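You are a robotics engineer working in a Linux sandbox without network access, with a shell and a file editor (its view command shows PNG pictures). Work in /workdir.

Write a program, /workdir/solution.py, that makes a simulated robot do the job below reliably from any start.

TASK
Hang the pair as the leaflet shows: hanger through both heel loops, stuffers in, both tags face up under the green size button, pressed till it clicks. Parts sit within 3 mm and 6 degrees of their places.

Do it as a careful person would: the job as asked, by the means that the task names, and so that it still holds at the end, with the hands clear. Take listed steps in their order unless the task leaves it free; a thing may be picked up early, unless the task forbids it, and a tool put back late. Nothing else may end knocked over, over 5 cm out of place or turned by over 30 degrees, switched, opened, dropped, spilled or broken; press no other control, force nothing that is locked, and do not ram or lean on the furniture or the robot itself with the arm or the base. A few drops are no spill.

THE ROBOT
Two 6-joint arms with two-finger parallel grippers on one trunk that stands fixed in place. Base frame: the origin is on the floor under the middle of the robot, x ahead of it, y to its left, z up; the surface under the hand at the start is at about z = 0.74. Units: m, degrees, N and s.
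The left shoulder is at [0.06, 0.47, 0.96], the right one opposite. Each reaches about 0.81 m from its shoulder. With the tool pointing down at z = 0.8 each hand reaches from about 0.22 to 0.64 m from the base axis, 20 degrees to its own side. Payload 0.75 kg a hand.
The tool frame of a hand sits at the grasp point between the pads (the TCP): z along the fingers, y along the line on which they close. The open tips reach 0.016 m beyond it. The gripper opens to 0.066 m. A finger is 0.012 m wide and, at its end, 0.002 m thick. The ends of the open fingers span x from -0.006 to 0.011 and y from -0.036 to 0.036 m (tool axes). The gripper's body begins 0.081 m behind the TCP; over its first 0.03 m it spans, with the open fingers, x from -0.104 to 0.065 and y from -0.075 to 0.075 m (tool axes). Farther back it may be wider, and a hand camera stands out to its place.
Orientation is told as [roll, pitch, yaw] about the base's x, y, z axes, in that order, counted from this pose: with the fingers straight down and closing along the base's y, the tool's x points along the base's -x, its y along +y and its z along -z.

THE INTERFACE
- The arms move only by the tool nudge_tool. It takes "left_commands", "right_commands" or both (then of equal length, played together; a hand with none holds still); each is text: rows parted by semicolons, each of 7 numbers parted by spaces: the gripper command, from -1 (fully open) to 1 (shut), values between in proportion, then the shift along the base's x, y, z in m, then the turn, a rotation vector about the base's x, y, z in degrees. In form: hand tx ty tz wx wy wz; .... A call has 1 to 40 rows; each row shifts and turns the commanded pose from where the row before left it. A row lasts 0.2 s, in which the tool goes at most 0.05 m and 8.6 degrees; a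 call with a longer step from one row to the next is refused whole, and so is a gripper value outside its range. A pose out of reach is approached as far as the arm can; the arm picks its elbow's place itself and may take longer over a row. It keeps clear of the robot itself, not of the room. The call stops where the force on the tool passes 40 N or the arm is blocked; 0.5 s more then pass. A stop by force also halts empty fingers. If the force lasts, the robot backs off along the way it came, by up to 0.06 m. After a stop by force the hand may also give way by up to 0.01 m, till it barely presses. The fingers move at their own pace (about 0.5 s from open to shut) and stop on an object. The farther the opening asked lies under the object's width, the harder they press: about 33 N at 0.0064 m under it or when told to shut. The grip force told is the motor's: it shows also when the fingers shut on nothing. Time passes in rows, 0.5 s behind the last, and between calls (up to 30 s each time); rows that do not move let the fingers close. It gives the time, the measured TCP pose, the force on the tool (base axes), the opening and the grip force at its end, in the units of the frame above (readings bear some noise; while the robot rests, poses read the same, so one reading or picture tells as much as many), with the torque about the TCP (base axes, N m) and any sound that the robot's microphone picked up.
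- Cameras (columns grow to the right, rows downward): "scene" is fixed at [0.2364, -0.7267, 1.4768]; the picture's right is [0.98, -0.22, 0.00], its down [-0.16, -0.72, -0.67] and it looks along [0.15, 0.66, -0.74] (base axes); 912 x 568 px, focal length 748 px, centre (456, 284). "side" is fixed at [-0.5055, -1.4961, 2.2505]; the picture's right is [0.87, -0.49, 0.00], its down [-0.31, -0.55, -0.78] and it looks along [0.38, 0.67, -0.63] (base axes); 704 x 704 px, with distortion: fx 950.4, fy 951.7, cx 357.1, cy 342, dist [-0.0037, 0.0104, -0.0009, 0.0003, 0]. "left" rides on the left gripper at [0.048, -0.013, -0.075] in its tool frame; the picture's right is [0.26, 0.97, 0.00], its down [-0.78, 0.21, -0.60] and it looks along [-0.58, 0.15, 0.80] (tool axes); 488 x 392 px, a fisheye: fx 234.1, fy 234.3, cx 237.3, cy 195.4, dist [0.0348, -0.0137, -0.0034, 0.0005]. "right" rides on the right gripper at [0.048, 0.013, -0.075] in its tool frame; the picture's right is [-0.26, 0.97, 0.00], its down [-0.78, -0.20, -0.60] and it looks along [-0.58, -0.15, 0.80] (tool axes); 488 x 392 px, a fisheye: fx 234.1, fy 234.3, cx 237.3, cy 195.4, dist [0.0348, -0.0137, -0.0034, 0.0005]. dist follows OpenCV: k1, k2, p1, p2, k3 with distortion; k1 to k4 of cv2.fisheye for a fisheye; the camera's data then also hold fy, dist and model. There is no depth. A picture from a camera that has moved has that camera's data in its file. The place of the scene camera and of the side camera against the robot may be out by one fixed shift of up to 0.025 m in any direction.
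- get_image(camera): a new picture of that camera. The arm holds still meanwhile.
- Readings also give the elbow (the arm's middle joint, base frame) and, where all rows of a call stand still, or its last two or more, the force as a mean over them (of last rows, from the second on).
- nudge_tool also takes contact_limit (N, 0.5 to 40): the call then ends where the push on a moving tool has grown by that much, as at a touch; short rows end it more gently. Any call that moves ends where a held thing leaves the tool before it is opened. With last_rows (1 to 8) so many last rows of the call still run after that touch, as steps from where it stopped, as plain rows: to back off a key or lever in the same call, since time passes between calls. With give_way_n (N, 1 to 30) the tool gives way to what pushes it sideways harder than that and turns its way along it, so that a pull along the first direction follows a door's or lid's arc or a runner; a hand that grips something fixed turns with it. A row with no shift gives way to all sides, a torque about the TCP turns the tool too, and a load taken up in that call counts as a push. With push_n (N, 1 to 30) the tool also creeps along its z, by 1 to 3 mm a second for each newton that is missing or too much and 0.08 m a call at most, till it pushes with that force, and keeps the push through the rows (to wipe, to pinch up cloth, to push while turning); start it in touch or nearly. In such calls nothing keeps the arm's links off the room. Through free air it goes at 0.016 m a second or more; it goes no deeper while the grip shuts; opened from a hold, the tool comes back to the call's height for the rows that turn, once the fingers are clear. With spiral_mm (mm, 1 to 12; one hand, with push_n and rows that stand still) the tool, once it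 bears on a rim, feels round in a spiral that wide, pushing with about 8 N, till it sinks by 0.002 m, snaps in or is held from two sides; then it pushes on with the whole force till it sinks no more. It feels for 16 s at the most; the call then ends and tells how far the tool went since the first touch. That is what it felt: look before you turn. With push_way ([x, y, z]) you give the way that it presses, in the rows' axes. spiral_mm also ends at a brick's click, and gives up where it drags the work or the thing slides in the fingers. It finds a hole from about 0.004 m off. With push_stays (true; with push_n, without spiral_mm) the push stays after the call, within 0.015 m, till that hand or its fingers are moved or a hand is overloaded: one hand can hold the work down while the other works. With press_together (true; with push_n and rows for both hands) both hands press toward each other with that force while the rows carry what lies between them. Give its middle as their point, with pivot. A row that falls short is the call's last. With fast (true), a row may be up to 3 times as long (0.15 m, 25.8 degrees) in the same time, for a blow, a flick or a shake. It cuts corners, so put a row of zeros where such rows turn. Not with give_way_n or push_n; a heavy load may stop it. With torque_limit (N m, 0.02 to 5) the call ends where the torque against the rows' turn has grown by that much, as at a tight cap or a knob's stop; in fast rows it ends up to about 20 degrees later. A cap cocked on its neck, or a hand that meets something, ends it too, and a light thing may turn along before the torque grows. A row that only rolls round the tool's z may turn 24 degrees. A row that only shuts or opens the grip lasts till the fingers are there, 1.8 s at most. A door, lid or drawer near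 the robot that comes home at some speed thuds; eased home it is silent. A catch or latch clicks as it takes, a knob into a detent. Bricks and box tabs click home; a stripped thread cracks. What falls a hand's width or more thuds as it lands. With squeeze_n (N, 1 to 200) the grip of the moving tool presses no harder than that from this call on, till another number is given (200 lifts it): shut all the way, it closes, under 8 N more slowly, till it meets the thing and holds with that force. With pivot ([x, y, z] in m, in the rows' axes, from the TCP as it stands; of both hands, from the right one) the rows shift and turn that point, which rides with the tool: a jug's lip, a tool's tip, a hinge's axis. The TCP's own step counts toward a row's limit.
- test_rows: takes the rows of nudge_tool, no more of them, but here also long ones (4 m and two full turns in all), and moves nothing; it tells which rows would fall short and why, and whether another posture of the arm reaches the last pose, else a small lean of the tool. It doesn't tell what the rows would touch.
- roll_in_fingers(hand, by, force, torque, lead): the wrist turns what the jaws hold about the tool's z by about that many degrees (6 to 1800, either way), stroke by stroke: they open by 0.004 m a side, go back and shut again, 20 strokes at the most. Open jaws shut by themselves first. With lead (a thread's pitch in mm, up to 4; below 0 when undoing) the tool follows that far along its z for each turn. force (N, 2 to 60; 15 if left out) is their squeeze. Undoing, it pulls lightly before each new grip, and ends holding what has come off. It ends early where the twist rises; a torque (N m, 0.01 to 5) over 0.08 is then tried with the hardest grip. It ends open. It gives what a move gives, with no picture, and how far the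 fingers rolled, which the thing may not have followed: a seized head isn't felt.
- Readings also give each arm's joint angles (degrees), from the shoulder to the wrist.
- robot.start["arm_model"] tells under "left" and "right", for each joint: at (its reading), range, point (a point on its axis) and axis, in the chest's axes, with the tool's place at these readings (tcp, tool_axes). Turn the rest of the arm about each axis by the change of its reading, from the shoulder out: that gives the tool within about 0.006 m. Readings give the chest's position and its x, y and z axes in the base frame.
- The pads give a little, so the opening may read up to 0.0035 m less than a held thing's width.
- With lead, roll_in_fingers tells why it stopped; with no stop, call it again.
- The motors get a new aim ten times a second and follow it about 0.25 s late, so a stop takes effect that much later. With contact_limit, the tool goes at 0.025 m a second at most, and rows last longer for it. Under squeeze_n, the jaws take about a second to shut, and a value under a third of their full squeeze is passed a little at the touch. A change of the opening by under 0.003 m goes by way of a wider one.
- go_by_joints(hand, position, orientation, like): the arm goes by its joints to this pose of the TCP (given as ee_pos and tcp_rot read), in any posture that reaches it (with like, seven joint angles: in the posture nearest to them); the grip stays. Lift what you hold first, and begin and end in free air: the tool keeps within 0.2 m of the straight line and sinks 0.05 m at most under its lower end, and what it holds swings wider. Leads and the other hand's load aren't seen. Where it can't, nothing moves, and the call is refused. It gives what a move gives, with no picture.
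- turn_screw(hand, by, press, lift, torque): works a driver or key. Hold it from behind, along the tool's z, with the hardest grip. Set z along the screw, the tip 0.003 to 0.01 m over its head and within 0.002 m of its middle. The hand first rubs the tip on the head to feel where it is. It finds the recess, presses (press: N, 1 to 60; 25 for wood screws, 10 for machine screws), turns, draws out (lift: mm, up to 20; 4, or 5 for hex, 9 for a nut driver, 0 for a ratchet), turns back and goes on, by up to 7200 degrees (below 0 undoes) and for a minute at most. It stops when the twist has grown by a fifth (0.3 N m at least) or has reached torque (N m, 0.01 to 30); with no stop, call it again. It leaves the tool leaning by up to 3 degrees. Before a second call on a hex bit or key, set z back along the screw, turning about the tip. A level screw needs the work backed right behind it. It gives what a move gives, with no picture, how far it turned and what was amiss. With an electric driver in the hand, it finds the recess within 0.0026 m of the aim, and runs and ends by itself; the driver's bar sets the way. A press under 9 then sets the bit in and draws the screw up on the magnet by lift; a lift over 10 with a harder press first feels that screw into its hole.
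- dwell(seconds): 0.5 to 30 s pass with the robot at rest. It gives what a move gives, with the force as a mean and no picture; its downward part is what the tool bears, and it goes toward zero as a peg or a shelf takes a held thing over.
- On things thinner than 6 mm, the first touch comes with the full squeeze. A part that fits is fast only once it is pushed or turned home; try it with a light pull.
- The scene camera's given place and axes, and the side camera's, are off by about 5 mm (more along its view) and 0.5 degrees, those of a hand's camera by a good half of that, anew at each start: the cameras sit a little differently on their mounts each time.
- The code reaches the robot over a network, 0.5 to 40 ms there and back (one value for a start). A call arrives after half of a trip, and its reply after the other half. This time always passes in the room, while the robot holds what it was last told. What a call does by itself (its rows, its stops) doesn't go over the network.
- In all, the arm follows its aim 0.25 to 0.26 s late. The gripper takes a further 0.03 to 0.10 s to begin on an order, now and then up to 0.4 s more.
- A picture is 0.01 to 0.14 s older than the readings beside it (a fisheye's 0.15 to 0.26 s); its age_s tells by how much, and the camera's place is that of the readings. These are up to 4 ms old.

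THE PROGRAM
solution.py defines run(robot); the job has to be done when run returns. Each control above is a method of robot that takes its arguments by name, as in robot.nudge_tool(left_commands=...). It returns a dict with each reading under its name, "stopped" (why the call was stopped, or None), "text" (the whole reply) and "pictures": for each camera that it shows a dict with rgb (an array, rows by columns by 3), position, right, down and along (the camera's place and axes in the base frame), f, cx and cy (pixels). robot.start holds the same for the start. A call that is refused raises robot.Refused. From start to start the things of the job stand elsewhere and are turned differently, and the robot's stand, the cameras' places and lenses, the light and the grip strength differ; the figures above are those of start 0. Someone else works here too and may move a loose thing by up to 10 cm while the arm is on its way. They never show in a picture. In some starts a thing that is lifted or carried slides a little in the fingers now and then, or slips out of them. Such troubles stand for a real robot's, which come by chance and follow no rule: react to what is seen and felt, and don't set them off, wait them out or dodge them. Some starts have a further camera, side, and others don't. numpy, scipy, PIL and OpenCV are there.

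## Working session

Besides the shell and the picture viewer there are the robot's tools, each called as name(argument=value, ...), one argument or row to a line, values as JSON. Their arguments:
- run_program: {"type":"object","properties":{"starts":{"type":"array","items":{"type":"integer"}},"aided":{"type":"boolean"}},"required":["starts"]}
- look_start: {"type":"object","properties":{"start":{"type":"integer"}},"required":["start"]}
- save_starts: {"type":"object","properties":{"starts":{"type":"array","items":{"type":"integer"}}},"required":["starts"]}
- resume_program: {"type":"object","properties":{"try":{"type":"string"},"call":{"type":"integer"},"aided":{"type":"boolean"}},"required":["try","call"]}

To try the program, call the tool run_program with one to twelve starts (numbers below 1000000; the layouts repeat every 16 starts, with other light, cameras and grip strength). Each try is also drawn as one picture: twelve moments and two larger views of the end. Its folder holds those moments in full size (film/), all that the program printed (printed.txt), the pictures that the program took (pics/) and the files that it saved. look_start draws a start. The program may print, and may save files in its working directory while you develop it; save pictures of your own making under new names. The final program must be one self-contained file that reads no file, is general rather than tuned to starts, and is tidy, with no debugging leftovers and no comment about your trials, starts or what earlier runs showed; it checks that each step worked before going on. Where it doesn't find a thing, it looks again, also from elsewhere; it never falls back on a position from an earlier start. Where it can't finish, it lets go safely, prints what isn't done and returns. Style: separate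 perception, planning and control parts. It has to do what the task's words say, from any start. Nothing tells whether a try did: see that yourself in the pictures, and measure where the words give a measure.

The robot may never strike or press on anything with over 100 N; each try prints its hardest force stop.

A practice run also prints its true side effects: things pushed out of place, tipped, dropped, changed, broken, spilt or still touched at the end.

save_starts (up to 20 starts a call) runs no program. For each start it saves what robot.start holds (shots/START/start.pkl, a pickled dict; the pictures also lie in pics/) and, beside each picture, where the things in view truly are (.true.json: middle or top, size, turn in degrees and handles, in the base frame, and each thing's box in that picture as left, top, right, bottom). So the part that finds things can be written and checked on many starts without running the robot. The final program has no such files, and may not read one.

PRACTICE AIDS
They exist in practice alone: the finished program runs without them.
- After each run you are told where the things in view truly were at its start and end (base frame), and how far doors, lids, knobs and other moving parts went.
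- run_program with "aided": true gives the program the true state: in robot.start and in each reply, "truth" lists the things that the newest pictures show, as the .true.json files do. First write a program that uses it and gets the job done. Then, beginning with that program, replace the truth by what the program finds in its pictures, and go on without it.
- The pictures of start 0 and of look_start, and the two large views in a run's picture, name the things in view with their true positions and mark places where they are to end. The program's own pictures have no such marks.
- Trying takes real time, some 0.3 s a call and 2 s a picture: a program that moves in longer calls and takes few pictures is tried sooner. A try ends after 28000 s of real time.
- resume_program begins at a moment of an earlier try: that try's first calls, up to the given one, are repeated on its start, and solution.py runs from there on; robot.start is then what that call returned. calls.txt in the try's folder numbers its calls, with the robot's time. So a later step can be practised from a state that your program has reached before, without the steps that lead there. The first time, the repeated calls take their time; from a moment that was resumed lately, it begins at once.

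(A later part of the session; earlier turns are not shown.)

```bash
cd /workdir && cat src/60_plan.py
```

```text
# ======================================================================================
# Planning: room for the hand
# ======================================================================================

FINE_GRID = Grid(2 * MM)
FINGER_POINTS = FINGERS[1].surface(3.5 * MM)
HAND_POINTS = HAND.surface(10 * MM)


def finger_points(gap):
    """Points all over both fingers, in the tool frame."""
    one = FINGER_POINTS + (0, gap / 2, 0)
    return np.vstack([one, one * (1, -1, 1)])


def apply_each(poses, points):
    return points @ poses[..., :3, :3].swapaxes(-1, -2) + poses[..., None, :3, 3]


class Obstacles:
    """A height map of bodies, given as (kind, pose), and of a scene's unknown things and the
    deck; grown by a few margins."""

    MARGINS = np.array([0, 2, 4, 8, 14, 22]) * MM

    def __init__(self, bodies, scene=None):
        heights = np.zeros(FINE_GRID.shape, np.float32)
        if scene:
            others = scene.table.heights()
            others[SEARCH_GRID.centres(0)[:, 0].reshape(others.shape) < DECK_EDGE] = DECK_TOP
            heights = cv2.resize(np.float32(np.where(others > TABLE_Z, others, 0)), FINE_GRID.shape[::-1],
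                                 interpolation=cv2.INTER_NEAREST)
        for kind, pose in bodies:
            points = apply(pose, kind.skin)
            np.maximum.at(heights, FINE_GRID.index(points), np.float32(points[:, 2]))
        self.layers = []
        for margin in self.MARGINS:
            disc = cv2.getStructuringElement(cv2.MORPH_ELLIPSE, (2 * round(margin / FINE_GRID.cell) + 1,) * 2)
            self.layers.append(cv2.dilate(heights, disc) + margin)

    def room(self, points):
        """The widest margin that each set of points keeps from the obstacles; negative if none."""
        cells = FINE_GRID.index(points)
        room = np.full(points.shape[:-2], -MM)
        for margin, layer in zip(self.MARGINS, self.layers):
            room = np.where(np.all(points[..., 2] > layer[cells], axis=-1), margin, room)
        return room

    def priced(self, room, prices):
        """The price of each room, from those of touching and of each margin."""
        return np.array(prices)[np.searchsorted(self.MARGINS, room + 1e-9)]

    def passage_cost(self, clouds):
        """What the tightness of a move through these sets of points costs.  It is infinite if they
        touch something, other than in getting out of a tight start."""
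        room = np.minimum(self.room(clouds), clouds[..., 2].min(axis=-1) - TABLE_Z + 5 * MM)
        costs = self.priced(room, (np.inf, 30, 16, 8, 3, 1, 0))
        costs[:min(len(costs) // 4, np.argmax(room >= 0))] = 60
        return costs.max() + 0.15 * costs.sum()

    def hand_cost(self, poses, gap):
        """What the tightness of a hand at these poses costs; infinite where it would touch."""
        body, fingers = apply_each(poses, HAND_POINTS), apply_each(poses, finger_points(gap))
        tips = finger_points(gap)[:, 2] > 0
        rooms = [np.minimum(self.room(body), body[..., 2].min(axis=-1) - TABLE_Z),
                 self.room(fingers[..., ~tips, :]), self.room(fingers[..., tips, :])]
        prices = [(np.inf, np.inf, 14, 5, 1.5, 0.2, 0), (np.inf, 14, 4, 1.5, 0.3, 0, 0), (np.inf, 3, 1, 0.4, 0.1, 0, 0)]
        total = sum(map(self.priced, rooms, prices))
        return np.where(fingers[..., 2].min(axis=-1) > TABLE_Z - 1.5 * MM, total, np.inf)


def standing_bodies(scene, without=()):
    """The things that stand about; a lost one counts where it was last seen."""
    return [(thing.kind, thing.pose) for thing in scene.things if not thing.held and thing not in without]


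# ======================================================================================
# Planning: paths, as joint readings for each row of a call
# ======================================================================================

def eased(twist, step):
    """Shares of a move, slow at both ends, in rows of about that length at most."""
    length = max(np.linalg.norm(twist[:3]) / step, np.linalg.norm(twist[3:]) / min(7 * DEG, 10 * step))
    even = np.linspace(0, 1, max(2, math.ceil(1.3 * length + 1)))[1:]
    return even - 0.5 * np.sin(2 * math.pi * even) / (2 * math.pi)


def straight_path(tool, start, end, step):
    twist = twist_between(start, end)
    return tool.readings_for(np.array([twisted(start, share * twist) for share in eased(twist, step)]))


def paced(tool, course, step):
    """Rows along a finely sampled course of readings, slow at both ends."""
    poses = np.array([tool.pose_at(row) for row in course])
    twists = np.array([twist_between(a, b) for a, b in zip(poses, poses[1:])])
    lengths = np.maximum(np.linalg.norm(twists[:, :3], axis=1), np.linalg.norm(twists[:, 3:], axis=1) * step / (7 * DEG))
    run = np.r_[0, np.cumsum(lengths + 1e-9)]
    marks = run[-1] * eased(np.r_[run[-1], np.zeros(5)], step)
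    return np.array([np.interp(marks, run, joint) for joint in course.T]).T


def headroom(tool, pose):
    """How far the hand can go straight up from a pose."""
    heights = np.arange(0.005, 0.36, 0.005)
    blocked = joint_room(tool.readings_for(np.array([raised(pose, height) for height in heights]))) < -3 * DEG
    return 0.005 * np.argmax(np.r_[blocked, True])


def crossing(tool, start, end, bow, roll_timing):
    """The readings of a swing with all joints turning evenly, but for the wrist's roll, which may
    come early or late.  Its middle is bowed outward and upward by so much."""
    first, last = tool.readings_for(start), tool.readings_for(end)
    shares = np.linspace(0, 1, 8 + int(np.abs(last - first).sum() / (3 * DEG)))
    course = first + np.outer(shares, last - first)
    course[:, 5] = np.interp(shares, roll_timing, (first[5], last[5]))
    poses = np.array([tool.pose_at(row) for row in course])
    outward = np.c_[np.cos(course[:, 0]), np.sin(course[:, 0]), 0 * shares]
    poses[:, :3, 3] += np.minimum(1, 1.3 * np.sin(math.pi * shares))[:, None] * (bow[0] * outward + bow[1] * UP)
    return tool.readings_for(poses), poses


def free_path(scene, tool, end, step=0.03):
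    """Straight up, across and straight down to a pose, by the way that is best for being short
    and low and for keeping the hand and its load clear; None if every way touches something."""
    obstacles, load = Obstacles(standing_bodies(scene), scene), scene.load_of(tool)
    points = np.vstack([HAND_POINTS, finger_points(tool.gap)[::3]] + ([apply(load.local, load.kind.hull)] if load else []))
    ends = np.array([tool.pose, end])
    levels = ends[:, 2, 3].min() + np.arange(0, 0.3, 0.025)
    lifts = np.unique(np.clip(levels[:, None] - ends[:, 2, 3], 0, [headroom(tool, pose) for pose in ends]), axis=0)
    bows = itertools.product((0, -0.05, -0.1, -0.16, 0.05), (0, 0.05, 0.11))
    ways = [(8 * lift.max() + 9 * np.abs(bow).sum() + 0.8 * (timing != (0, 1)), lift, bow, timing)
            for lift, bow, timing in itertools.product(lifts, bows, ((0, 1), (0, 0.45), (0.55, 1)))]
    least, best = np.inf, None
    for cost, lift, bow, timing in sorted(ways, key=lambda way: way[0]):
        if cost >= least:
            break
        course, poses = crossing(tool, *map(raised, ends, lift), bow, timing)
        if joint_room(course).min() >= min(-4 * DEG, joint_room(course[[0, -1]]).min() - DEG):
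            cost += obstacles.passage_cost(apply_each(poses, points))
            least, best = min((least, best), (cost, (course, poses)), key=lambda option: option[0])
    if best is None:
        return None
    course, poses = best
    up, down = (straight_path(tool, a, b, 0.7 * step)[:None if np.abs(a - b).max() > MM else 0]
                for a, b in ((ends[0], poses[0]), (poses[-1], end)))
    return np.vstack([up, paced(tool, course, step), down])


def parking_pose(tool):
    """Folded over the deck, out of the other arm's way and of the cameras' sight."""
    return tool.pose_at(np.array([-80 * tool.linkage.side, -25, 122, 0, 83, 0]) * DEG)


def lookout_pose(tool, spot, height=0.2):
    """A pose from which the hand's camera sees a spot of the table, or None."""
    away = spot[:2] - tool.linkage.shoulder[:2]
    heading = math.atan2(away[1], away[0])
    for pitch, back in itertools.product((0, -15, -30), (0.05, 0.1, 0.15, 0.2, 0.25)):
        pose = frame((*(spot[:2] - back * unit(away)), TABLE_Z + height),
                     rot_z(heading) @ rot_y(pitch * DEG) @ TOOL_DOWN)
        if joint_room(tool.readings_for(pose)) > 5 * DEG and back >= -0.004 * pitch:
            return pose
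    return None


# ======================================================================================
# Planning: grasps
# ======================================================================================

@dataclass
class Grasp:
    """The tool's pose in a part's frame, the part's width there, how wide to open for it, and
    whether the fingertips must bear on what the part lies on."""
    pose: np.ndarray
    width: float
    opening: float
    cost: float
    on_surface: bool = False


def pinch(x, z, heading, pitch, roll, width, spare, cost=0.0):
    """A grasp with the middle of the fingertips at (x, 0, z) in the part's frame; in millimetres
    and degrees.  A negative pitch leans the hand toward its camera."""
    turn = rot_z(heading * DEG) @ rot_x(roll * DEG) @ rot_y(pitch * DEG) @ TOOL_DOWN
    pose = frame(np.array([x, 0, z]) * MM - turn @ FINGERTIP, turn)
    return Grasp(pose, width * MM, min(FULL_GAP, (width + 2 * spare) * MM),
                 cost + (pitch / 25) ** 2 + (roll / 6) ** 2)


def shows_point(grasp, point):
    """Whether a point of the part (millimetres) lies within the hand camera's picture."""
    seen = apply(inverse(grasp.pose), np.array(point) * MM) - (0.048, 0, -0.075)
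    return -100 * DEG < math.atan2(seen[0], seen[2]) < 2 * DEG


def grasps_of(kind):
    pitches, headings = range(-55, 46, 5) if kind.lying_height else range(-45, 41, 5), range(0, 360, 15)

    def sine(degrees):
        return abs(math.sin(degrees * DEG))

    if kind is HANGER:
        return [pinch(-28.1, 7 + 4 * sine(pitch), heading, pitch, 0, 6.8, 7, 0.5 * sine(heading) ** 2)
                for heading in headings for pitch in pitches]
    if kind is BUTTON:
        return ([pinch(0, 6 + 3 * sine(pitch), heading, pitch, 0, 18.6, 7) for heading in headings for pitch in pitches]
                + [pinch(0, 9.5, heading, pitch, 0, 18.6, 4, 2) for heading in range(0, 360, 5) for pitch in (-55, -50, 45)])
    if kind is STUFFER:
        return [pinch(0, 52, heading, pitch, roll, 39.6 if heading % 180 else 30.8, 5, 0.5 * bool(heading % 180))
                for heading in (0, 90, 180, 270) for pitch in pitches for roll in (-8, 0, 8)]
    if kind in SHOES:
        grasps = [pinch(x, z, heading, pitch, roll, 58, 8, (64 - x) / 20 + (z - 48) / 5)
                  for x, z in ((48, 48), (56, 48), (64, 48), (40, 55), (52, 55))
                  for heading in (0, 180) for pitch in range(-60, 36, 5) for roll in range(-15, 16, 5)]
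        grasps += [pinch(x, z, slant + 90 - 90 * flip, -flip * pitch, flip * math.copysign(roll, slant), 58, 8,
                         (64 - x) / 20 + (z - 48) / 5 + (slant / 13) ** 2)
                   for x, z in ((38, 51), (42, 55)) for slant in (-22, -12, 12, 22) for flip in (1, -1)
                   for pitch in range(20, 46, 5) for roll in (0, 5, 10, 15)]
        for grasp in grasps:
            grasp.cost += 0 if shows_point(grasp, (0, 0, 72)) else 2.5
        return [grasp for grasp in grasps if apply(grasp.pose, [0, 0, -0.015])[0] < 0.071]
    overhanging = [pinch(x, -3 - 20 * sine(roll), heading, pitch, roll, 40, 4, abs(roll) / 4 - (x + 36) / 15)
                   for x in (-36, -41) for heading in (0, 180) for pitch in pitches for roll in (-8, -4, 0, 4, 8)]
    return overhanging + [replace(pinch(x, 1.8 + 5 * sine(pitch), heading, pitch, 0, 40, 4, 5 + abs(pitch) / 4),
                                  on_surface=True)
                          for x in (-36, -24) for heading in (0, 180) for pitch in range(-20, 21, 5)]


GRASPS = {kind: grasps_of(kind) for kind in (HANGER, STUFFER, BUTTON) + SHOES + TAGS}


def reach_cost(tool, poses):
    """What nearness to the joints' limits costs at these tool poses; infinite beyond them.
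    A nearly straight elbow makes the hand unsteady."""
    readings = tool.readings_for(poses)
    room, bend = joint_room(readings), readings[..., 2] - JOINT_LOW[2]
    cost = 3 * np.maximum(1 - room / (14 * DEG), 0) ** 2 + 7 * np.maximum(1 - bend / (50 * DEG), 0) ** 2
    return np.where(room > 0, cost, np.inf)


def standing_cost(tool, kind, poses, obstacles, wanted=True):
    """For each (wanted) grasp of a kind, the cost of holding the part at the worst of these poses."""
    grasps = GRASPS[kind]
    hands = np.array(poses)[:, None] @ np.array([grasp.pose for grasp in grasps])
    lifted = hands.copy()
    lifted[..., 2, 3] += 0.03
    cost = np.where(wanted, np.maximum(reach_cost(tool, hands), reach_cost(tool, lifted)).max(axis=0), np.inf)
    openings = np.array([grasp.opening for grasp in grasps])
    for opening in np.unique(openings):
        chosen = np.isfinite(cost) & (openings == opening)
        if chosen.any():
            cost[chosen] += obstacles.hand_cost(hands[:, chosen], opening).max(axis=0)
    return cost


def picking_cost(tool, kind, pose, obstacles):
    return standing_cost(tool, kind, [pose], obstacles) + [grasp.cost for grasp in GRASPS[kind]]


# ======================================================================================
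# Planning: where the parts go, and how they get there
# ======================================================================================

@dataclass
class Goal:
    """A part's place on a base (None for the room), and the shifts from it, in the base's axes,
    by way of which the part comes in."""
    base: Thing
    local: np.ndarray
    approach: np.ndarray = field(default_factory=lambda: np.array([(0, 0, 20), (0, 0, 4)]) * MM)

    @property
    def pose(self):
        return self.local if self.base is None else self.base.pose @ self.local

    def off(self, shift):
        """The pose moved by a shift in the base's axes."""
        return shifted(self.pose, shift if self.base is None else self.base.pose[:3, :3] @ shift)

    def track(self):
        """The poses that the part passes at its lowest."""
        entry = self.approach[0] * (1, 1, 0)
        return [self.off(share * entry) for share in ((1, 0.5, 0) if entry.any() else (0,))]

    def variants(self, kind):
        """The same place with the part turned in each way that makes no difference."""
        count = min(24, round(2 * math.pi / kind.period))
        return [Goal(self.base, self.local @ flat(0, 0, 0, 2 * math.pi * k / count), self.approach)
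                for k in range(count)]

    def shifts_left(self, thing):
        """The shifts that a thing has yet to pass; fewer if it already is on the way in, or seated."""
        offset = apply(self.local, (inverse(self.pose) @ thing.pose)[:3, 3]) - self.local[:3, 3]
        entry = self.approach[1]
        aside = offset - entry * np.clip(offset @ entry / (entry @ entry), 0, 1)
        if self.base is None or np.linalg.norm(aside) > 8 * MM or max(self.miss(thing)[1:]) > 25 * DEG:
            return self.approach
        if np.linalg.norm(offset) > 8 * MM:
            return self.approach[1:]
        return self.approach[:0] if offset[2] < 4 * MM < self.approach[-1, 2] else self.approach[-1:]

    def offset(self, thing):
        """Where a thing's middle is, from where it should be."""
        return thing.middle - apply(self.pose, thing.kind.mesh.centre)

    def miss(self, thing):
        """How far a thing is from the place: its middle's distance, its turn and its tilt."""
        error = inverse(self.pose) @ thing.pose
        return np.linalg.norm(self.offset(thing)), abs(wrap(yaw_of(error), thing.kind.period)), tilt_of(error)


@dataclass(eq=False)
class Step:
    """A step of the leaflet: a kind of part, its place on the jig, the step that it rests on."""
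    kind: Kind
    on_jig: np.ndarray
    base: "Step"
    approach: list
    thing: Thing = None

    def planned_goal(self, scene):
        return Goal(scene.one(JIG), self.on_jig, np.array(self.approach) * MM)

    def goal(self, scene):
        """The place as it follows from where the base truly lies.  The hanger has play on its
        pins; the tags keep square to the jig."""
        if self.base is None:
            return self.planned_goal(scene)
        base, local = self.base.thing, inverse(self.base.on_jig) @ self.on_jig
        if base.kind is HANGER:
            local = local @ flat(0, 0, 0, -yaw_of(inverse(scene.one(JIG).pose) @ base.pose))
        return Goal(base, local, np.array(self.approach) * MM)


def leaflet_steps():
    def from_above(*heights):
        return [(0, 0, height) for height in heights]

    hanger = Step(HANGER, place(0, 0, 70), None, from_above(36, 14))
    shoes = [Step(kind, place(18, 43 * side, 0), None,
                  [(2, 30 * side, 82), (2, 30 * side, 30), (-1, 29 * side, 2.5), (-1, 14 * side, 2.5), (0, 0, 2.5)])
             for kind, side in zip(SHOES, (1, -1))]
    stuffers = [Step(STUFFER, shoe.on_jig @ place(47.5, 0, 22.5), shoe, from_above(76, 56, 9)) for shoe in shoes]
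    return [hanger, *shoes, *stuffers,
            Step(KRAFT_TAG, place(-28.1, 0, 74, -90), hanger, from_above(38, 20)),
            Step(BARCODE_TAG, place(-28.1, 0, 75, 90), hanger, from_above(38, 19)),
            Step(BUTTON, place(-28.1, 0, 76), hanger, from_above(36, 17))]


@dataclass
class Carry:
    """One pick and place."""
    thing: Thing
    tool: Tool
    grasp: Grasp
    goal: Goal
    cost: float


class Planner:
    """Chooses the next carry toward a step, minding the steps still to come."""

    EASY, RELAY = 7.0, 4.0

    def __init__(self, scene, steps):
        self.scene, self.steps = scene, steps
        self.failures = []

    def take_stock(self):
        """Notes for each step which part, if any, lies at or about its place."""
        for step in self.steps:
            step.thing = None
            for thing in self.scene.all(step.kind) if step.base is None or step.base.thing else ():
                goal = step.goal(self.scene)
                if thing.found and not thing.held and np.linalg.norm((inverse(goal.pose) @ thing.pose)[:3, 3]) < 0.016:
                    step.thing = thing
                    thing.attach(goal.base)

    def candidates(self, step):
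        """The things that could serve for a step."""
        if step.thing:
            return [step.thing]
        return [thing for thing in self.scene.all(step.kind) if all(other.thing is not thing for other in self.steps)]

    def is_loose(self, thing):
        return not thing.held and thing.kind is not JIG and all(step.thing is not thing for step in self.steps)

    def loose_things(self):
        return [thing for thing in self.scene.things if thing.found and thing.kind in GRASPS and self.is_loose(thing)]

    def open_steps(self):
        return [step for step in self.steps if step.thing is None]

    def zones(self, steps):
        return [(step.kind, pose) for step in steps for pose in step.planned_goal(self.scene).track()]

    def obstacles(self, without, extra=()):
        without = without + [rider for thing in without if thing for rider in self.scene.riders(thing)]
        return Obstacles(standing_bodies(self.scene, without) + list(extra), self.scene)

    def obstacles_at(self, step):
        """What will stand about when the time of that step has come."""
        earlier = [other for other in self.steps[:self.steps.index(step)] if other.thing is None]
        return self.obstacles(self.loose_things() + [step.thing],
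                              [(other.kind, other.planned_goal(self.scene).pose) for other in earlier])

    def distrust(self, thing, tool):
        """For each grasp, a cost for being like those with which this hand failed on the thing."""
        turns = np.array([grasp.pose[:3, :3] for grasp in GRASPS[thing.kind]])
        return sum(2.5 * (np.sum(turns * failure.grasp.pose[:3, :3], axis=(1, 2)) > 1 + 2 * math.cos(18 * DEG))
                   for failure in self.failures if failure.thing is thing and failure.tool is tool)

    def direct(self, thing, start, goal, obstacles, goal_obstacles):
        """The cheapest way for one hand to take a part from a pose to a goal, or None."""
        best, kind = None, thing.kind
        for tool in self.scene.tools.values():
            picking = picking_cost(tool, kind, start, obstacles) + self.distrust(thing, tool)
            for variant in goal.variants(kind):
                wanted = picking < (best.cost if best else np.inf)
                costs = picking + standing_cost(tool, kind, variant.track(), goal_obstacles, wanted)
                index = np.argmin(costs)
                cost = costs[index] + 0.1 * abs(wrap(yaw_of(variant.pose) - yaw_of(start)))
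                if cost < (best.cost if best else np.inf):
                    best = Carry(thing, tool, GRASPS[kind][index], variant, cost)
        return best

    def free_places(self, thing, obstacles):
        """Poses where a part can wait, a tag on a pedestal; and a cost for lying near other things."""
        scene, kind = self.scene, thing.kind
        if kind in TAGS:
            middle = flat(*kind.mesh.centre[:2])
            poses = np.array([scene.one(REST).pose @ ON_REST[tag] @ middle @ place(0, 0, 0, turn) @ inverse(middle)
                              for tag in TAGS for turn in range(0, 360, 15)])
            poses = poses[obstacles.room(apply_each(poses, kind.hull) + 4.3 * MM * UP) >= 4 * MM]
            return poses, np.zeros(len(poses))
        taken = (obstacles.layers[0][::2, ::2] > 0) | ~scene.table.support()
        distances = cv2.distanceTransform(np.uint8(~taken), cv2.DIST_L2, 5) * SEARCH_GRID.cell
        poses = np.array([flat(x, y, TABLE_Z, yaw) for x in np.arange(0.26, 0.66, 0.025)
                          for y in np.arange(-0.6, 0.6, 0.035) for yaw in np.arange(0, kind.period - 1e-9, 22.5 * DEG)])
        outline = cv2.convexHull(np.float32(kind.hull[:, :2]))[:, 0]
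        room = distances[SEARCH_GRID.index(apply_each(poses, np.vstack([level(outline, 0), kind.hull[::25]])))].min(axis=1)
        return poses[room > 0.015], 200 * np.maximum(0.032 - room[room > 0.015], 0)

    def relay(self, thing, step, waits):
        """The first leg of the cheapest way to a step's place by a free place, or None.  If the other
        hand goes on from there, it may set the part down once more for a better grasp.  A thing that
        waits keeps out of the way of the steps before its own."""
        kind, start, goal = thing.kind, thing.pose, step.planned_goal(self.scene)
        now, then = self.obstacles([thing]), self.obstacles_at(step)
        meanwhile = self.obstacles([thing], self.zones(self.open_steps())) if waits else now
        later = meanwhile if waits else then
        places, extra = self.free_places(thing, meanwhile)
        extra += sum(np.linalg.norm(places[:, :2, 3] - end[:2, 3], axis=1) for end in (start, goal.pose))
        hands = np.array([grasp.pose for grasp in GRASPS[kind]])
        own = np.array([grasp.cost for grasp in GRASPS[kind]])

        def estimate(tool, costs):
            """For each place, the cost of the best grasp that also reaches it."""
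            usable = np.argsort(costs)[:np.isfinite(costs).sum()]
            usable = usable[np.unique(np.geomspace(1, len(usable) + 1e-6, 50).astype(int)) - 1] if len(usable) else usable
            return (reach_cost(tool, places[:, None] @ hands[usable]) + costs[usable]).min(axis=1, initial=np.inf)

        tools = list(self.scene.tools.values())
        placing = [[own + standing_cost(tool, kind, variant.track(), then) for variant in goal.variants(kind)[:2]]
                   for tool in tools]
        regrasping = {tool: self.RELAY + 2 + np.min(costs) for tool, costs in zip(tools, placing)}
        other = dict(zip(tools, tools[::-1]))
        second = np.min([estimate(tool, costs) for tool, variants in zip(tools, placing) for costs in variants], 0)
        bounds = extra + np.min([estimate(tool, picking_cost(tool, kind, start, now))
                                 + np.minimum(second, estimate(other[tool], own) + regrasping[other[tool]])
                                 for tool in tools], 0)
        best = None
        for rank, index in enumerate(np.argsort(bounds)[:60]):
            if bounds[index] >= (best.cost - 0.5 if best else np.inf) or best and rank > 20:
                break
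            leg = self.direct(thing, start, Goal(None, places[index]), now, now)
            if leg:
                onward, partner = self.direct(thing, leg.goal.pose, goal, later, then), other[leg.tool]
                by_regrasping = picking_cost(partner, kind, leg.goal.pose, later).min() + regrasping[partner]
                cost = leg.cost + extra[index] + min(onward.cost if onward else np.inf, by_regrasping)
                best = replace(leg, cost=cost) if cost < (best.cost if best else np.inf) else best
        return best

    def placing_cost(self, thing, poses):
        """What it costs to bring a held thing to each of these poses, as it sits in the fingers."""
        hands = np.array(poses) @ inverse(thing.local)
        return reach_cost(thing.parent, hands) + self.obstacles([]).hand_cost(hands, thing.parent.gap + 0.01)

    def resting_place(self, thing):
        """The handiest free place for putting down a held thing, or None."""
        places, costs = self.free_places(thing, self.obstacles([]))
        costs += (reach_cost(thing.parent, places @ inverse(thing.local))
                  + 5 * np.linalg.norm(places[:, :3, 3] - thing.pose[:3, 3], axis=1))
        places, costs = (array[np.argsort(costs)[:60]] for array in (places, costs))
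        costs = costs + self.placing_cost(thing, places) if len(places) else costs
        return Goal(None, places[np.argmin(costs)]) if np.isfinite(costs).any() else None

    def landings(self, thing):
        """Poses on top of other things in which a part may have landed, falling from where it is."""
        heights, poses = self.obstacles([thing]).layers[0], []
        for x, y in itertools.product((0, -0.02, 0.02), repeat=2):
            pose = settled(shifted(thing.pose, (x, y, 0)), np.eye(4))
            z = np.percentile(heights[FINE_GRID.index(apply(pose, thing.kind.hull))], 75)
            if TABLE_Z + 3 * MM < z < thing.pose[2, 3] + 0.01:
                poses.append(raised(pose, z))
        return poses

    def ease_of_picking(self, thing, obstacles):
        return min(picking_cost(tool, thing.kind, thing.pose, obstacles).min() for tool in self.scene.tools.values())

    def crowding(self, thing):
        """The loose neighbour that makes a thing hard to pick up, if there is one."""
        cost = self.ease_of_picking(thing, self.obstacles([thing]))
        for other in self.loose_things() if cost > self.EASY else ():
            if other is not thing and np.linalg.norm(other.middle - thing.middle) < 0.2:
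                if self.ease_of_picking(thing, self.obstacles([thing, other])) < cost - 6:
                    return other
        return None

    def in_the_way(self, thing, step):
        """A loose thing that lies where the step's part must go, or that it would hem in."""
        goal = step.planned_goal(self.scene)
        zone = Obstacles(self.zones([step]))
        for other in self.loose_things():
            if other is thing or np.linalg.norm(other.middle - apply(goal.pose, step.kind.mesh.centre)) > 0.25:
                continue
            if step.kind in SHOES and zone.room(apply(other.pose, other.kind.hull)) < 14 * MM:
                return other
            hemmed = self.ease_of_picking(other, self.obstacles([other, thing], [(step.kind, goal.pose)]))
            if hemmed > self.EASY and hemmed > self.ease_of_picking(other, self.obstacles([other, thing])) + 6:
                return other
        return None

    def put_aside(self, thing, depth=2):
        """The carry that takes a thing, or first what hems it in, out of the way."""
        neighbour = depth and self.crowding(thing)
        carry = neighbour and self.put_aside(neighbour, depth - 1)
        return carry or self.relay(thing, [step for step in self.open_steps() if step.kind is thing.kind][-1], True)

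    def next_carry(self, step):
        """The next carry toward a step; None if there is no way."""
        options = []
        for thing in self.candidates(step):
            obstacles = self.obstacles([thing])
            carry = self.direct(thing, thing.pose, step.goal(self.scene), obstacles, obstacles)
            options.append((carry.cost if carry else np.inf, thing, carry))
        cost, thing, carry = min(options, key=lambda option: option[0])
        blocker = None if step.thing else self.in_the_way(thing, step) or self.crowding(thing)
        aside = blocker and self.put_aside(blocker)
        if aside or cost < self.EASY or step.thing:
            return aside or carry
        relay = self.relay(thing, step, False)
        return relay if relay and relay.cost + self.RELAY < cost else carry
```

```bash
cd /workdir && cat src/70_control.py && cat src/25_parts.py
```

```text
# ======================================================================================
# Control: the arms
# ======================================================================================

class Setback(Exception):
    """A move did not turn out as planned; the job looks again and tries anew."""


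class Surprise(Setback):
    """Things do not lie as the plan took them to."""


class Slip(Setback):
    """A held part is no longer where it should be in the fingers."""


@dataclass
class Focus:
    """What counts in a move: a spot in the tool frame, and turns as they show this far from it."""
    spot: np.ndarray
    size: float = 36 * MM

    def weights(self, pose):
        """Turns a twist of the tool at this pose into the errors that count; height counts less."""
        return np.r_[1, 1, 0.55, [self.size] * 3][:, None] * lever(pose[:3, :3] @ self.spot)


ON_FINGERTIPS = Focus(FINGERTIP)


class Arm:
    """Moves one arm.  Its joints sag and stick: each follows only while its command leads it by
    more than a dead band, whose edges are modelled and then trimmed by the readings.  At rest
    the command lies in the middle of the band, where the joint does not creep."""

    GIVE = np.array([0.35, 0.165, 0.12, 0.6, 0.6, 0.6]) * DEG
    STICKING = np.array([0.08, 0.55, 0.36, 0.08, 0.12, 0.08]) * DEG
    STICKING_BY_LOAD = np.array([0, 0.07, 0, 0, 0, 0]) * DEG
    LEARNING = np.array([0.15, 0.45, 0.3, 0.15, 0.15, 0.15])
    SCATTER = np.array([0.03, 0.1, 0.15, 0.03, 0.03, 0.03]) * DEG
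    WIGGLE = np.array([0, 0.7, 0, 0, 0, 0]) * DEG
    OUT_OF_STEP = 0.6 * DEG

    def __init__(self, robot, scene, hand):
        self.robot, self.scene, self.hand, self.tool = robot, scene, hand, scene.tools[hand]
        self.command, self.trim = self.readings.copy(), np.zeros((2, 6))
        self.posture = list(robot.start[hand + "_joint angles"])
        self.grip, self.held_gap = -1.0, 0.0

    @property
    def readings(self):
        return self.tool.joints.readings

    def _command_for(self, readings, way):
        """At the edge of the band for joints that move this way, in its middle for those that rest."""
        torques = self.tool.linkage.weight_torques(readings)
        sticking = self.STICKING + self.STICKING_BY_LOAD * np.abs(torques)
        low, high = self.trim + (-sticking, sticking)
        return readings - self.GIVE * torques + (high + low) / 2 + way * (high - low) / 2

    def _call(self, control, **arguments):
        """Makes a call and takes in its readings.  Returns what went wrong, or None."""
        try:
            reply = control(**arguments)
        except self.robot.Refused as refusal:
            return str(refusal)
        self.scene.listen(reply["text"])
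        self.posture = list(reply[self.hand + "_joint angles"])
        for hand, tool in self.scene.tools.items():
            tool.read(read_pose(reply, hand))
            tool.gap = reply[hand + "_finger_gap"]
        return reply["stopped"]

    def hold_still(self):
        """Commands the present pose outright, as the robot changes its command at stops and limits."""
        command = self._command_for(self.readings, 0)
        pose = self.tool.linkage.forward(command)
        angles = Rotation.from_matrix(pose[:3, :3] @ TOOL_DOWN).as_euler("xyz", degrees=True)
        if not self._call(self.robot.go_by_joints, hand=self.hand, position=pose[:3, 3].tolist(),
                          orientation=angles.tolist(), like=self.posture):
            self.command = command

    def _send(self, commands, **options):
        """Sends joint commands as rows of tool motion."""
        rows, pose = [], self.tool.linkage.forward(self.command)
        for command in commands:
            twist = twist_between(pose, self.tool.linkage.forward(command))
            pose = twisted(pose, twist)
            parts = max(1, math.ceil(max(np.linalg.norm(twist[:3]) / 0.048, np.linalg.norm(twist[3:]) / (8.4 * DEG))))
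            numbers = np.r_[self.grip, twist[:3] / parts, twist[3:] / parts / DEG]
            rows += [" ".join("%.6f" % number for number in numbers)] * parts
        self.command = commands[-1]
        for first in range(0, len(rows), 40):
            text = "; ".join(rows[first:first + 40])
            trouble = self._call(self.robot.nudge_tool, **{self.hand + "_commands": text}, **options)
            if trouble:
                self.command = self.readings
                self.hold_still()
                raise Setback("the %s arm was stopped: %s" % (self.hand, trouble))

    def follow(self, path, learn=True):
        """Leads the joints along a path of readings.  Learning is for moves in free air."""
        aim, way, commands = self.readings, np.zeros(6), []
        for target in path:
            step = target - aim
            moves = np.abs(step) > np.where(step * way > 0, 0, 0.02 * DEG)
            way = np.where(moves, np.sign(step), way)
            if not commands and len(path) > 1:
                commands.append(self._command_for(aim, 0.8 * way))
            aim = np.where(moves, target, aim)
            commands.append(self._command_for(aim, way))
        # The robot passes over very small steps; a wiggle within the shoulder's band makes it take them.
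        rest = self._command_for(aim, 0)
        self._send(commands + ([commands[-1]] if way[1] else [commands[-1] - self.WIGGLE]) + [rest])
        if learn:
            error = aim - self.readings
            share = np.where([way < 0, way > 0], 1, np.where(self.STICKING > 0.3 * DEG, 0.3 * np.abs(way), 1))
            self.trim += self.LEARNING * share * np.clip(error, -self.OUT_OF_STEP, self.OUT_OF_STEP)
            self.trim = np.clip(self.trim, -1.2 * DEG, 1.2 * DEG)
            if np.abs(error).max() > self.OUT_OF_STEP or len(path) > 12:
                self.hold_still()

    def _fine_step(self, target, focus):
        """The joint step that best reaches the target.  The shoulder and the elbow move
        inexactly, so they stay put where the others can do without them."""
        jacobian = focus.weights(self.tool.pose) @ self.tool.linkage.jacobian(self.readings)
        error = jacobian @ (target - self.readings)
        doubt = (self.SCATTER * np.linalg.norm(jacobian, axis=0)) ** 2
        options = []
        for shoulder, elbow in itertools.product((0, 1), repeat=2):
            free = np.array([1, shoulder, elbow, 1, 1, 1])
            step = np.linalg.lstsq(jacobian * free, error, rcond=1e-9)[0] * free
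            options.append((np.sum((error - jacobian @ step) ** 2) + doubt @ free, step))
        return min(options, key=lambda option: option[0])[1]

    def distance_to(self, pose, focus=ON_FINGERTIPS):
        return np.linalg.norm(focus.weights(self.tool.pose) @ twist_between(self.tool.pose, pose))

    def reach(self, pose, tolerance, focus=ON_FINGERTIPS, step=8 * MM, tries=6, learn=True):
        """Goes straight to a pose and works off what the soft joints leave."""
        if joint_room(self.tool.readings_for(pose)) < -9 * DEG:
            raise Setback("a pose is out of the %s arm's reach" % self.hand)
        for _ in range(tries):
            distance = self.distance_to(pose, focus)
            if distance < tolerance:
                break
            if distance > 5 * MM:
                self.follow(straight_path(self.tool, self.tool.pose, pose, step), learn)
            else:
                self.follow([self.readings + self._fine_step(self.tool.readings_for(pose), focus)], learn)

    def travel(self, pose):
        """Goes to a pose over whatever is in between."""
        path = free_path(self.scene, self.tool, pose)
        if path is None:
            raise Setback("the %s hand has no free path" % self.hand)
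        self.follow(path)

    def rise(self, height):
        """Goes up, drawing in where the arm is at its limit."""
        readings = self.tool.readings_for(raised(self.tool.pose, height))
        top = self.tool.pose_at(np.clip(readings, JOINT_LOW - 8 * DEG, JOINT_HIGH + 6 * DEG))
        self.follow(straight_path(self.tool, self.tool.pose, top, 12 * MM))

    def push_down(self, force):
        """Bears down on the fingertips with about that force, without pushing sideways."""
        wrench = np.r_[-force * UP, np.cross(self.tool.pose[:3, :3] @ FINGERTIP, -force * UP)]
        bend = self.GIVE * (self.tool.linkage.jacobian(self.readings).T @ wrench)
        goal = self._command_for(self.readings, np.clip(bend / (0.3 * DEG), -1, 1)) + bend
        self._send([(self.command + goal) / 2, goal])

    def open_to(self, gap):
        self.grip = 1 - 2 * gap / FULL_GAP
        self._send([self.command])

    def shut(self, force):
        self.grip = 1.0
        self._send([self.command] * 2, squeeze_n=force)

    def has_lost_its_load(self):
        return self.tool.gap < self.held_gap - max(2.5 * MM, 0.2 * self.held_gap)


# ======================================================================================
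# Models: the parts (millimetres)
# ======================================================================================

def finger_mesh(side, material, grow=0.0):
    """One finger in the tool frame, with its tip at y = 0."""
    sections = [(15.0, -1.4, 8.7, 0.0, 1.4), (-38.3, -20.7, 19.2, 5.4, 24.8),
                (-46.1, -23.5, 26.2, 6.2, 26.3), (-50.2, -25.0, 27.5, 6.6, 26.3),
                (-58.6, -28.1, 24.0, 7.4, 26.3)]
    rings = [level([(back - grow, side * (inner - grow)), (front + grow, side * (inner - grow)),
                    (front + grow, side * (outer + grow)), (back - grow, side * (outer + grow))], z)
             for z, back, front, inner, outer in sections]
    rings[0][:, 2] += grow
    return Mesh([loft(rings, material), box(-24, 26, side * 3, side * 26, -90, -53, "unknown")])


def hand_mesh():
    """The gripper's rail, its rear housing, the camera and the wrist, in the tool frame."""
    return Mesh([box(-36, 26, -76, 76, -108, -81, "unknown"), box(-116, -36, -28, 28, -140, -90, "unknown"),
                 box(26, 66, -25, 25, -102, -72, "unknown"), box(-45, 38, -38, 38, -235, -104, "unknown")])


def jig_mesh():
    """Origin on the table under the middle of the pins, x toward the shoes."""
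    base = [(-92, -60), (-2.4, -60), (-2.4, 60), (-92, 60)]
    lofts = [loft([level(base, 0), level(base, 5.3)], ["unknown", "table", "metal"]),
             box(-71.6, -12.6, -19.4, 19.4, 5.3, 62, "blue"),
             box(-82, 6.7, -24, 24, 62, 70, "white")]
    for side in (-1, 1):
        lofts += [box(-41, -15.3, side * 24.2, side * 50, 62, 74, "white"),
                  turned(0, side * 13, [(2.6, 70.01), (2.6, 78), (1.2, 81)], "steel", 10)]
    return Mesh(lofts)


def hanger_mesh():
    """Origin under the plate between its holes, x toward the bar."""
    plate = np.array([(17, 0), (17, 13), (17, 22.1), (8, 22.1), (3, 22.1), (-6, 22.1), (-9.3, 17.4),
                      (-12.7, 12.8), (-16, 8.1), (-16, 0), (-3.5, 0), (3.5, 0)])
    hole = np.roll(oval(0, 13, 3.15, size=12), 1, axis=0)
    hook = [(-56 - 13 * math.sin(a), 13 * math.cos(a) - 13) for a in np.linspace(0, math.pi, 9)]
    lofts = [prism(mirrored([(-16, 8.1), (-38, 8.1), (-44, 2.5)]), 0, 4, "black"),
             tube([(18, -60, 2), (18, 60, 2)], 1.9, "black"),
             tube(level([(-43, 0)] + hook + [(-50.2, -26)], 2), 1.9, "black", size=6),
             turned(-28.1, 0, [(3.4, 4), (3.4, 14.4), (1.6, 18)], "black", 10)]
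    for side in (-1, 1):
        lofts += [pierced(plate * (1, side), hole * (1, side), 0, 4, "black"),
                  turned(18, side * 60, [(1.9, 0.7), (1.9, 6.2)], "black", 8)]
    return Mesh(lofts)


def tag_mesh(material):
    """Origin under the hole, the tail toward -x."""
    outline = mirrored([(9.2, 4), (9.2, 17.8), (7, 20), (0, 20), (-12, 20), (-46.7, 20), (-48.9, 17.8)])
    lofts = [pierced(outline, oval(0, 0, 4.3, size=14), 0, 1, material)]
    if material == "kraft":
        lofts.append(prism(oval(-24.8, 0, 13.3, size=20), 1, 1.05, "print"))
    else:
        lofts.append(box(-31, -21, -13.5, 13.5, 1, 1.05, "steel"))
    return Mesh(lofts)


def rest_mesh():
    """The board with the pedestals of the tags and the hanger."""
    return Mesh([box(-39.8, 39.8, -130, 130, 0, 7.7, "wood"), box(-20, 20, -45, -25, 7.7, 22, "wood"),
                 box(-20, 20, -110, -90, 7.7, 22, "wood"), box(-36, 30, 57, 73, 7.7, 22, "wood")])


def button_mesh(side, top):
    return Mesh([turned(0, 0, [(9.3, 0), (9.3, 15.4), (8.5, 16)], [side, side, top, top])])


def stuffer_mesh():
    """Origin under the middle, x along the longer width."""
    profile = [(3.5, 0), (0, 4.2), (0, 57), (1.3, 61.3), (4.9, 64)]
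    return Mesh([loft([level(oval(0, 0, 19.8 - inset, 15.4 - inset, 2.38, 20), z)
                       for inset, z in profile], "pulp")])


# The left shoe's skin: rings from the sole up over the collar and down to the insole.  A row
# holds a ring's Fourier terms: x in cos 0..3, sin 1..2; y in sin 1..4, cos 0..2; z in cos 0..4.
SHOE_X = [(88.5, 83.1, 1.4, -1.5, -0.5, -0.3), (86.7, 84.0, 1.7, 1.0, -1.3, -0.1),
          (88.3, 82.4, -0.2, 0.3, -0.6, 0.1), (86.2, 77.9, -0.3, 2.1, -1.1, 0.3),
          (69.3, 67.1, 2.4, -1.7, -0.5, 0.3), (57.2, 48.0, -1.1, 0.6, 0.4, -0.1),
          (47.2, 38.0, 0.6, -2.0, 0.0, -0.4), (44.4, 37.1, -0.8, -1.6, -0.9, -0.3),
          (42.7, 34.4, 0.8, -1.1, 0.2, -0.2), (44.9, 30.0, 2.3, 0.9, 0.1, 0.3),
          (48.0, 31.5, 0.0, -1.5, 0.0, 0.0)]
SHOE_Y = [(32.7, 6.1, 5.7, -1.6, -1.0, 0.7, 0.8), (38.3, 2.5, 7.1, -1.7, 0.2, -0.4, -1.2),
          (36.1, 2.0, 6.6, -2.2, 0.3, -0.6, -1.1), (34.9, 1.1, 5.0, -2.9, 0.0, -0.3, -1.6),
          (34.1, 3.5, 5.7, 1.0, 0.3, 0.2, -1.1), (29.8, 2.1, 7.9, 0.8, 0.1, -0.1, -0.2),
          (28.1, -0.7, 0.8, -0.6, 0.2, 0.2, 0.2), (28.5, 0.5, 1.1, 0.2, -0.1, 0.3, -0.1),
          (23.3, 1.4, 1.1, 0.2, -0.1, -0.2, 0.3), (21.2, 0.9, 2.2, 0.4, -0.3, 0.0, -0.2),
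          (21.6, 0.0, 2.4, 0.0, 0.0, 0.0, 0.0)]
SHOE_Z = [(3.2, 4.6, 1.6, 0.2, 0.2), (5.7, 2.3, 2.9, 1.8, 1.0), (19.5, -2.5, 3.1, 1.2, 0.1),
          (30.2, -3.0, 7.8, -2.8, -2.7), (39.4, 2.1, 3.7, 0.0, 0.4), (60.8, -1.6, -2.0, -2.4, 0.8),
          (66.6, 5.0, 7.2, -1.3, -2.0), (68.5, 6.9, 9.5, 1.0, -1.7), (73.7, 3.7, 7.1, 1.4, -1.3),
          (69.6, 4.3, 8.1, 0.9, -0.7), (20.0, 0.0, 0.0, 0.0, 0.0)]
SHOE_LOOP = [(4.9, 43.6), (4.1, 60.6), (-3.5, 67.6), (-6.4, 70.4), (-7.1, 77.0), (-2.6, 82.2),
             (3.4, 81.6), (6.6, 77.4), (7.7, 69.6), (8.4, 58.1)]
SHOE_STRAP = [(93.0, -30.5, 35.2), (92.6, -30.6, 60.3), (93.7, -18.1, 73.2), (96.6, 0.9, 75.1),
              (94.2, 20.6, 71.5), (91.6, 32.2, 59.2), (91.9, 34.9, 37.1)]


def shoe_mesh(side):
    """Origin on the table under the heel loop, x toward the toe; side is 1 for the left shoe."""
    size = 28
    angles = np.outer(np.arange(5), np.arange(size)) * 2 * math.pi / size
    cos, sin = np.cos(angles), np.sin(angles)
    rings = np.stack([SHOE_X @ np.r_[cos[:4], sin[1:3]], side * (SHOE_Y @ np.r_[sin[1:], cos[:3]]),
                      SHOE_Z @ cos], axis=-1)

    def heel(width, rear, front, border=1):
        return [rear if k < width else "unknown" if k < width + border else front
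                for k in np.abs(np.arange(size) + 0.5 - size / 2)]

    collar = heel(10, "purple", "cloth")
    skin = loft(rings, ["unknown", "sole", "sole", heel(4, "purple", "cloth", 3), "cloth", "cloth", "cloth",
                        collar, collar, collar, heel(10, "lining", "unknown"), "lining"])
    path = np.array(SHOE_LOOP)
    out = unit(np.gradient(path, axis=0)) @ [[0, 0.5], [-0.5, 0]]
    loop = loft([[(a[0], -4.8, a[1]), (a[0], 4.8, a[1]), (b[0], 4.8, b[1]), (b[0], -4.8, b[1])]
                 for a, b in zip(path + out, path - out)], "cloth")
    path = np.array(SHOE_STRAP) * (1, side, 1)
    out = unit((path - (0, 0, 30)) * (0, 1, 1))
    half = 9 * ((1, 0, 0) - 0.38 * out * np.maximum(out[:, 2:], 0.3))
    strap = loft(np.stack([path - half, path + half, path + half - 5 * out, path - half - 5 * out], 1), "cloth")
    return Mesh([skin, loop, strap])


@dataclass(eq=False)
class Kind:
    """A sort of thing: its shape, the materials to look for, the turn after which it looks the
    same, how far the shape may be off the real one, how high its axis is if it lies on its side, and
    how much less well than others it stands out from the table."""
    name: str
    mesh: Mesh
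    colours: tuple
    period: float = 2 * math.pi
    roughness: float = 0.25 * MM
    lying_height: float = 0.0
    faintness: float = 0.0
    skin: np.ndarray = field(init=False)
    hull: np.ndarray = field(init=False)

    def __post_init__(self):
        self.skin = self.mesh.surface(1.5 * MM)
        self.hull = self.mesh.surface(max(4 * MM, self.mesh.radius / 12))

    def stances(self):
        """The poses in which it rests on a level surface, each with the turn that leaves it alike."""
        lying = frame(self.lying_height * UP, rot_x(math.pi / 2)), math.pi
        return [(np.eye(4), self.period)] + [lying] * (self.lying_height > 0)


ROUND = 1e-6
JIG = Kind("jig", jig_mesh(), ("blue", "white", "metal"), roughness=0.35 * MM)
REST = Kind("rest", rest_mesh(), ("wood", "kraft"), roughness=0.5 * MM)
HANGER = Kind("hanger", hanger_mesh(), ("black",))
KRAFT_TAG = Kind("kraft tag", tag_mesh("kraft"), ("kraft",))
BARCODE_TAG = Kind("barcode tag", tag_mesh("white"), ("white",))
LEFT_SHOE = Kind("left shoe", shoe_mesh(1), ("cloth", "purple", "lining"), roughness=0.5 * MM)
RIGHT_SHOE = Kind("right shoe", shoe_mesh(-1), ("cloth", "purple", "lining"), roughness=0.5 * MM)
STUFFER = Kind("stuffer", stuffer_mesh(), ("pulp",), period=math.pi, lying_height=15.4 * MM)
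BUTTON = Kind("green button", button_mesh("green", "lit green"), ("green", "lit green"), period=ROUND,
              lying_height=9.3 * MM, faintness=0.11)
OTHER_BUTTONS = [Kind(colour + " button", button_mesh(colour, colour), (colour,), period=ROUND)
                 for colour in ("yellow", "red")]
SHOES, TAGS = (LEFT_SHOE, RIGHT_SHOE), (KRAFT_TAG, BARCODE_TAG)

FINGERS = [finger_mesh(side, "black") for side in (-1, 1)]
FINGER_MASKS = [finger_mesh(side, "unknown", grow=0.5) for side in (-1, 1)]
HAND = hand_mesh()

# The robot's own deck, which overhangs the table.
DECK_EDGE, DECK_TOP = 0.18, 0.835
DECK = Mesh([box(-200, DECK_EDGE / MM, -600, 600, 785, DECK_TOP / MM, "unknown")])


def place(x, y, z, yaw=0):
    """A level pose given in millimetres and degrees."""
    return flat(x * MM, y * MM, z * MM, yaw * DEG)


# Where the rest offers its parts.
ON_REST = {HANGER: place(17.1, 65, 22), KRAFT_TAG: place(20, -35.3, 22), BARCODE_TAG: place(20, -100.3, 22)}
```

```bash
cd /workdir/dev && python cmp.py 020_start15 v 59r 60r 60 61r
```

```text
(no output)
```

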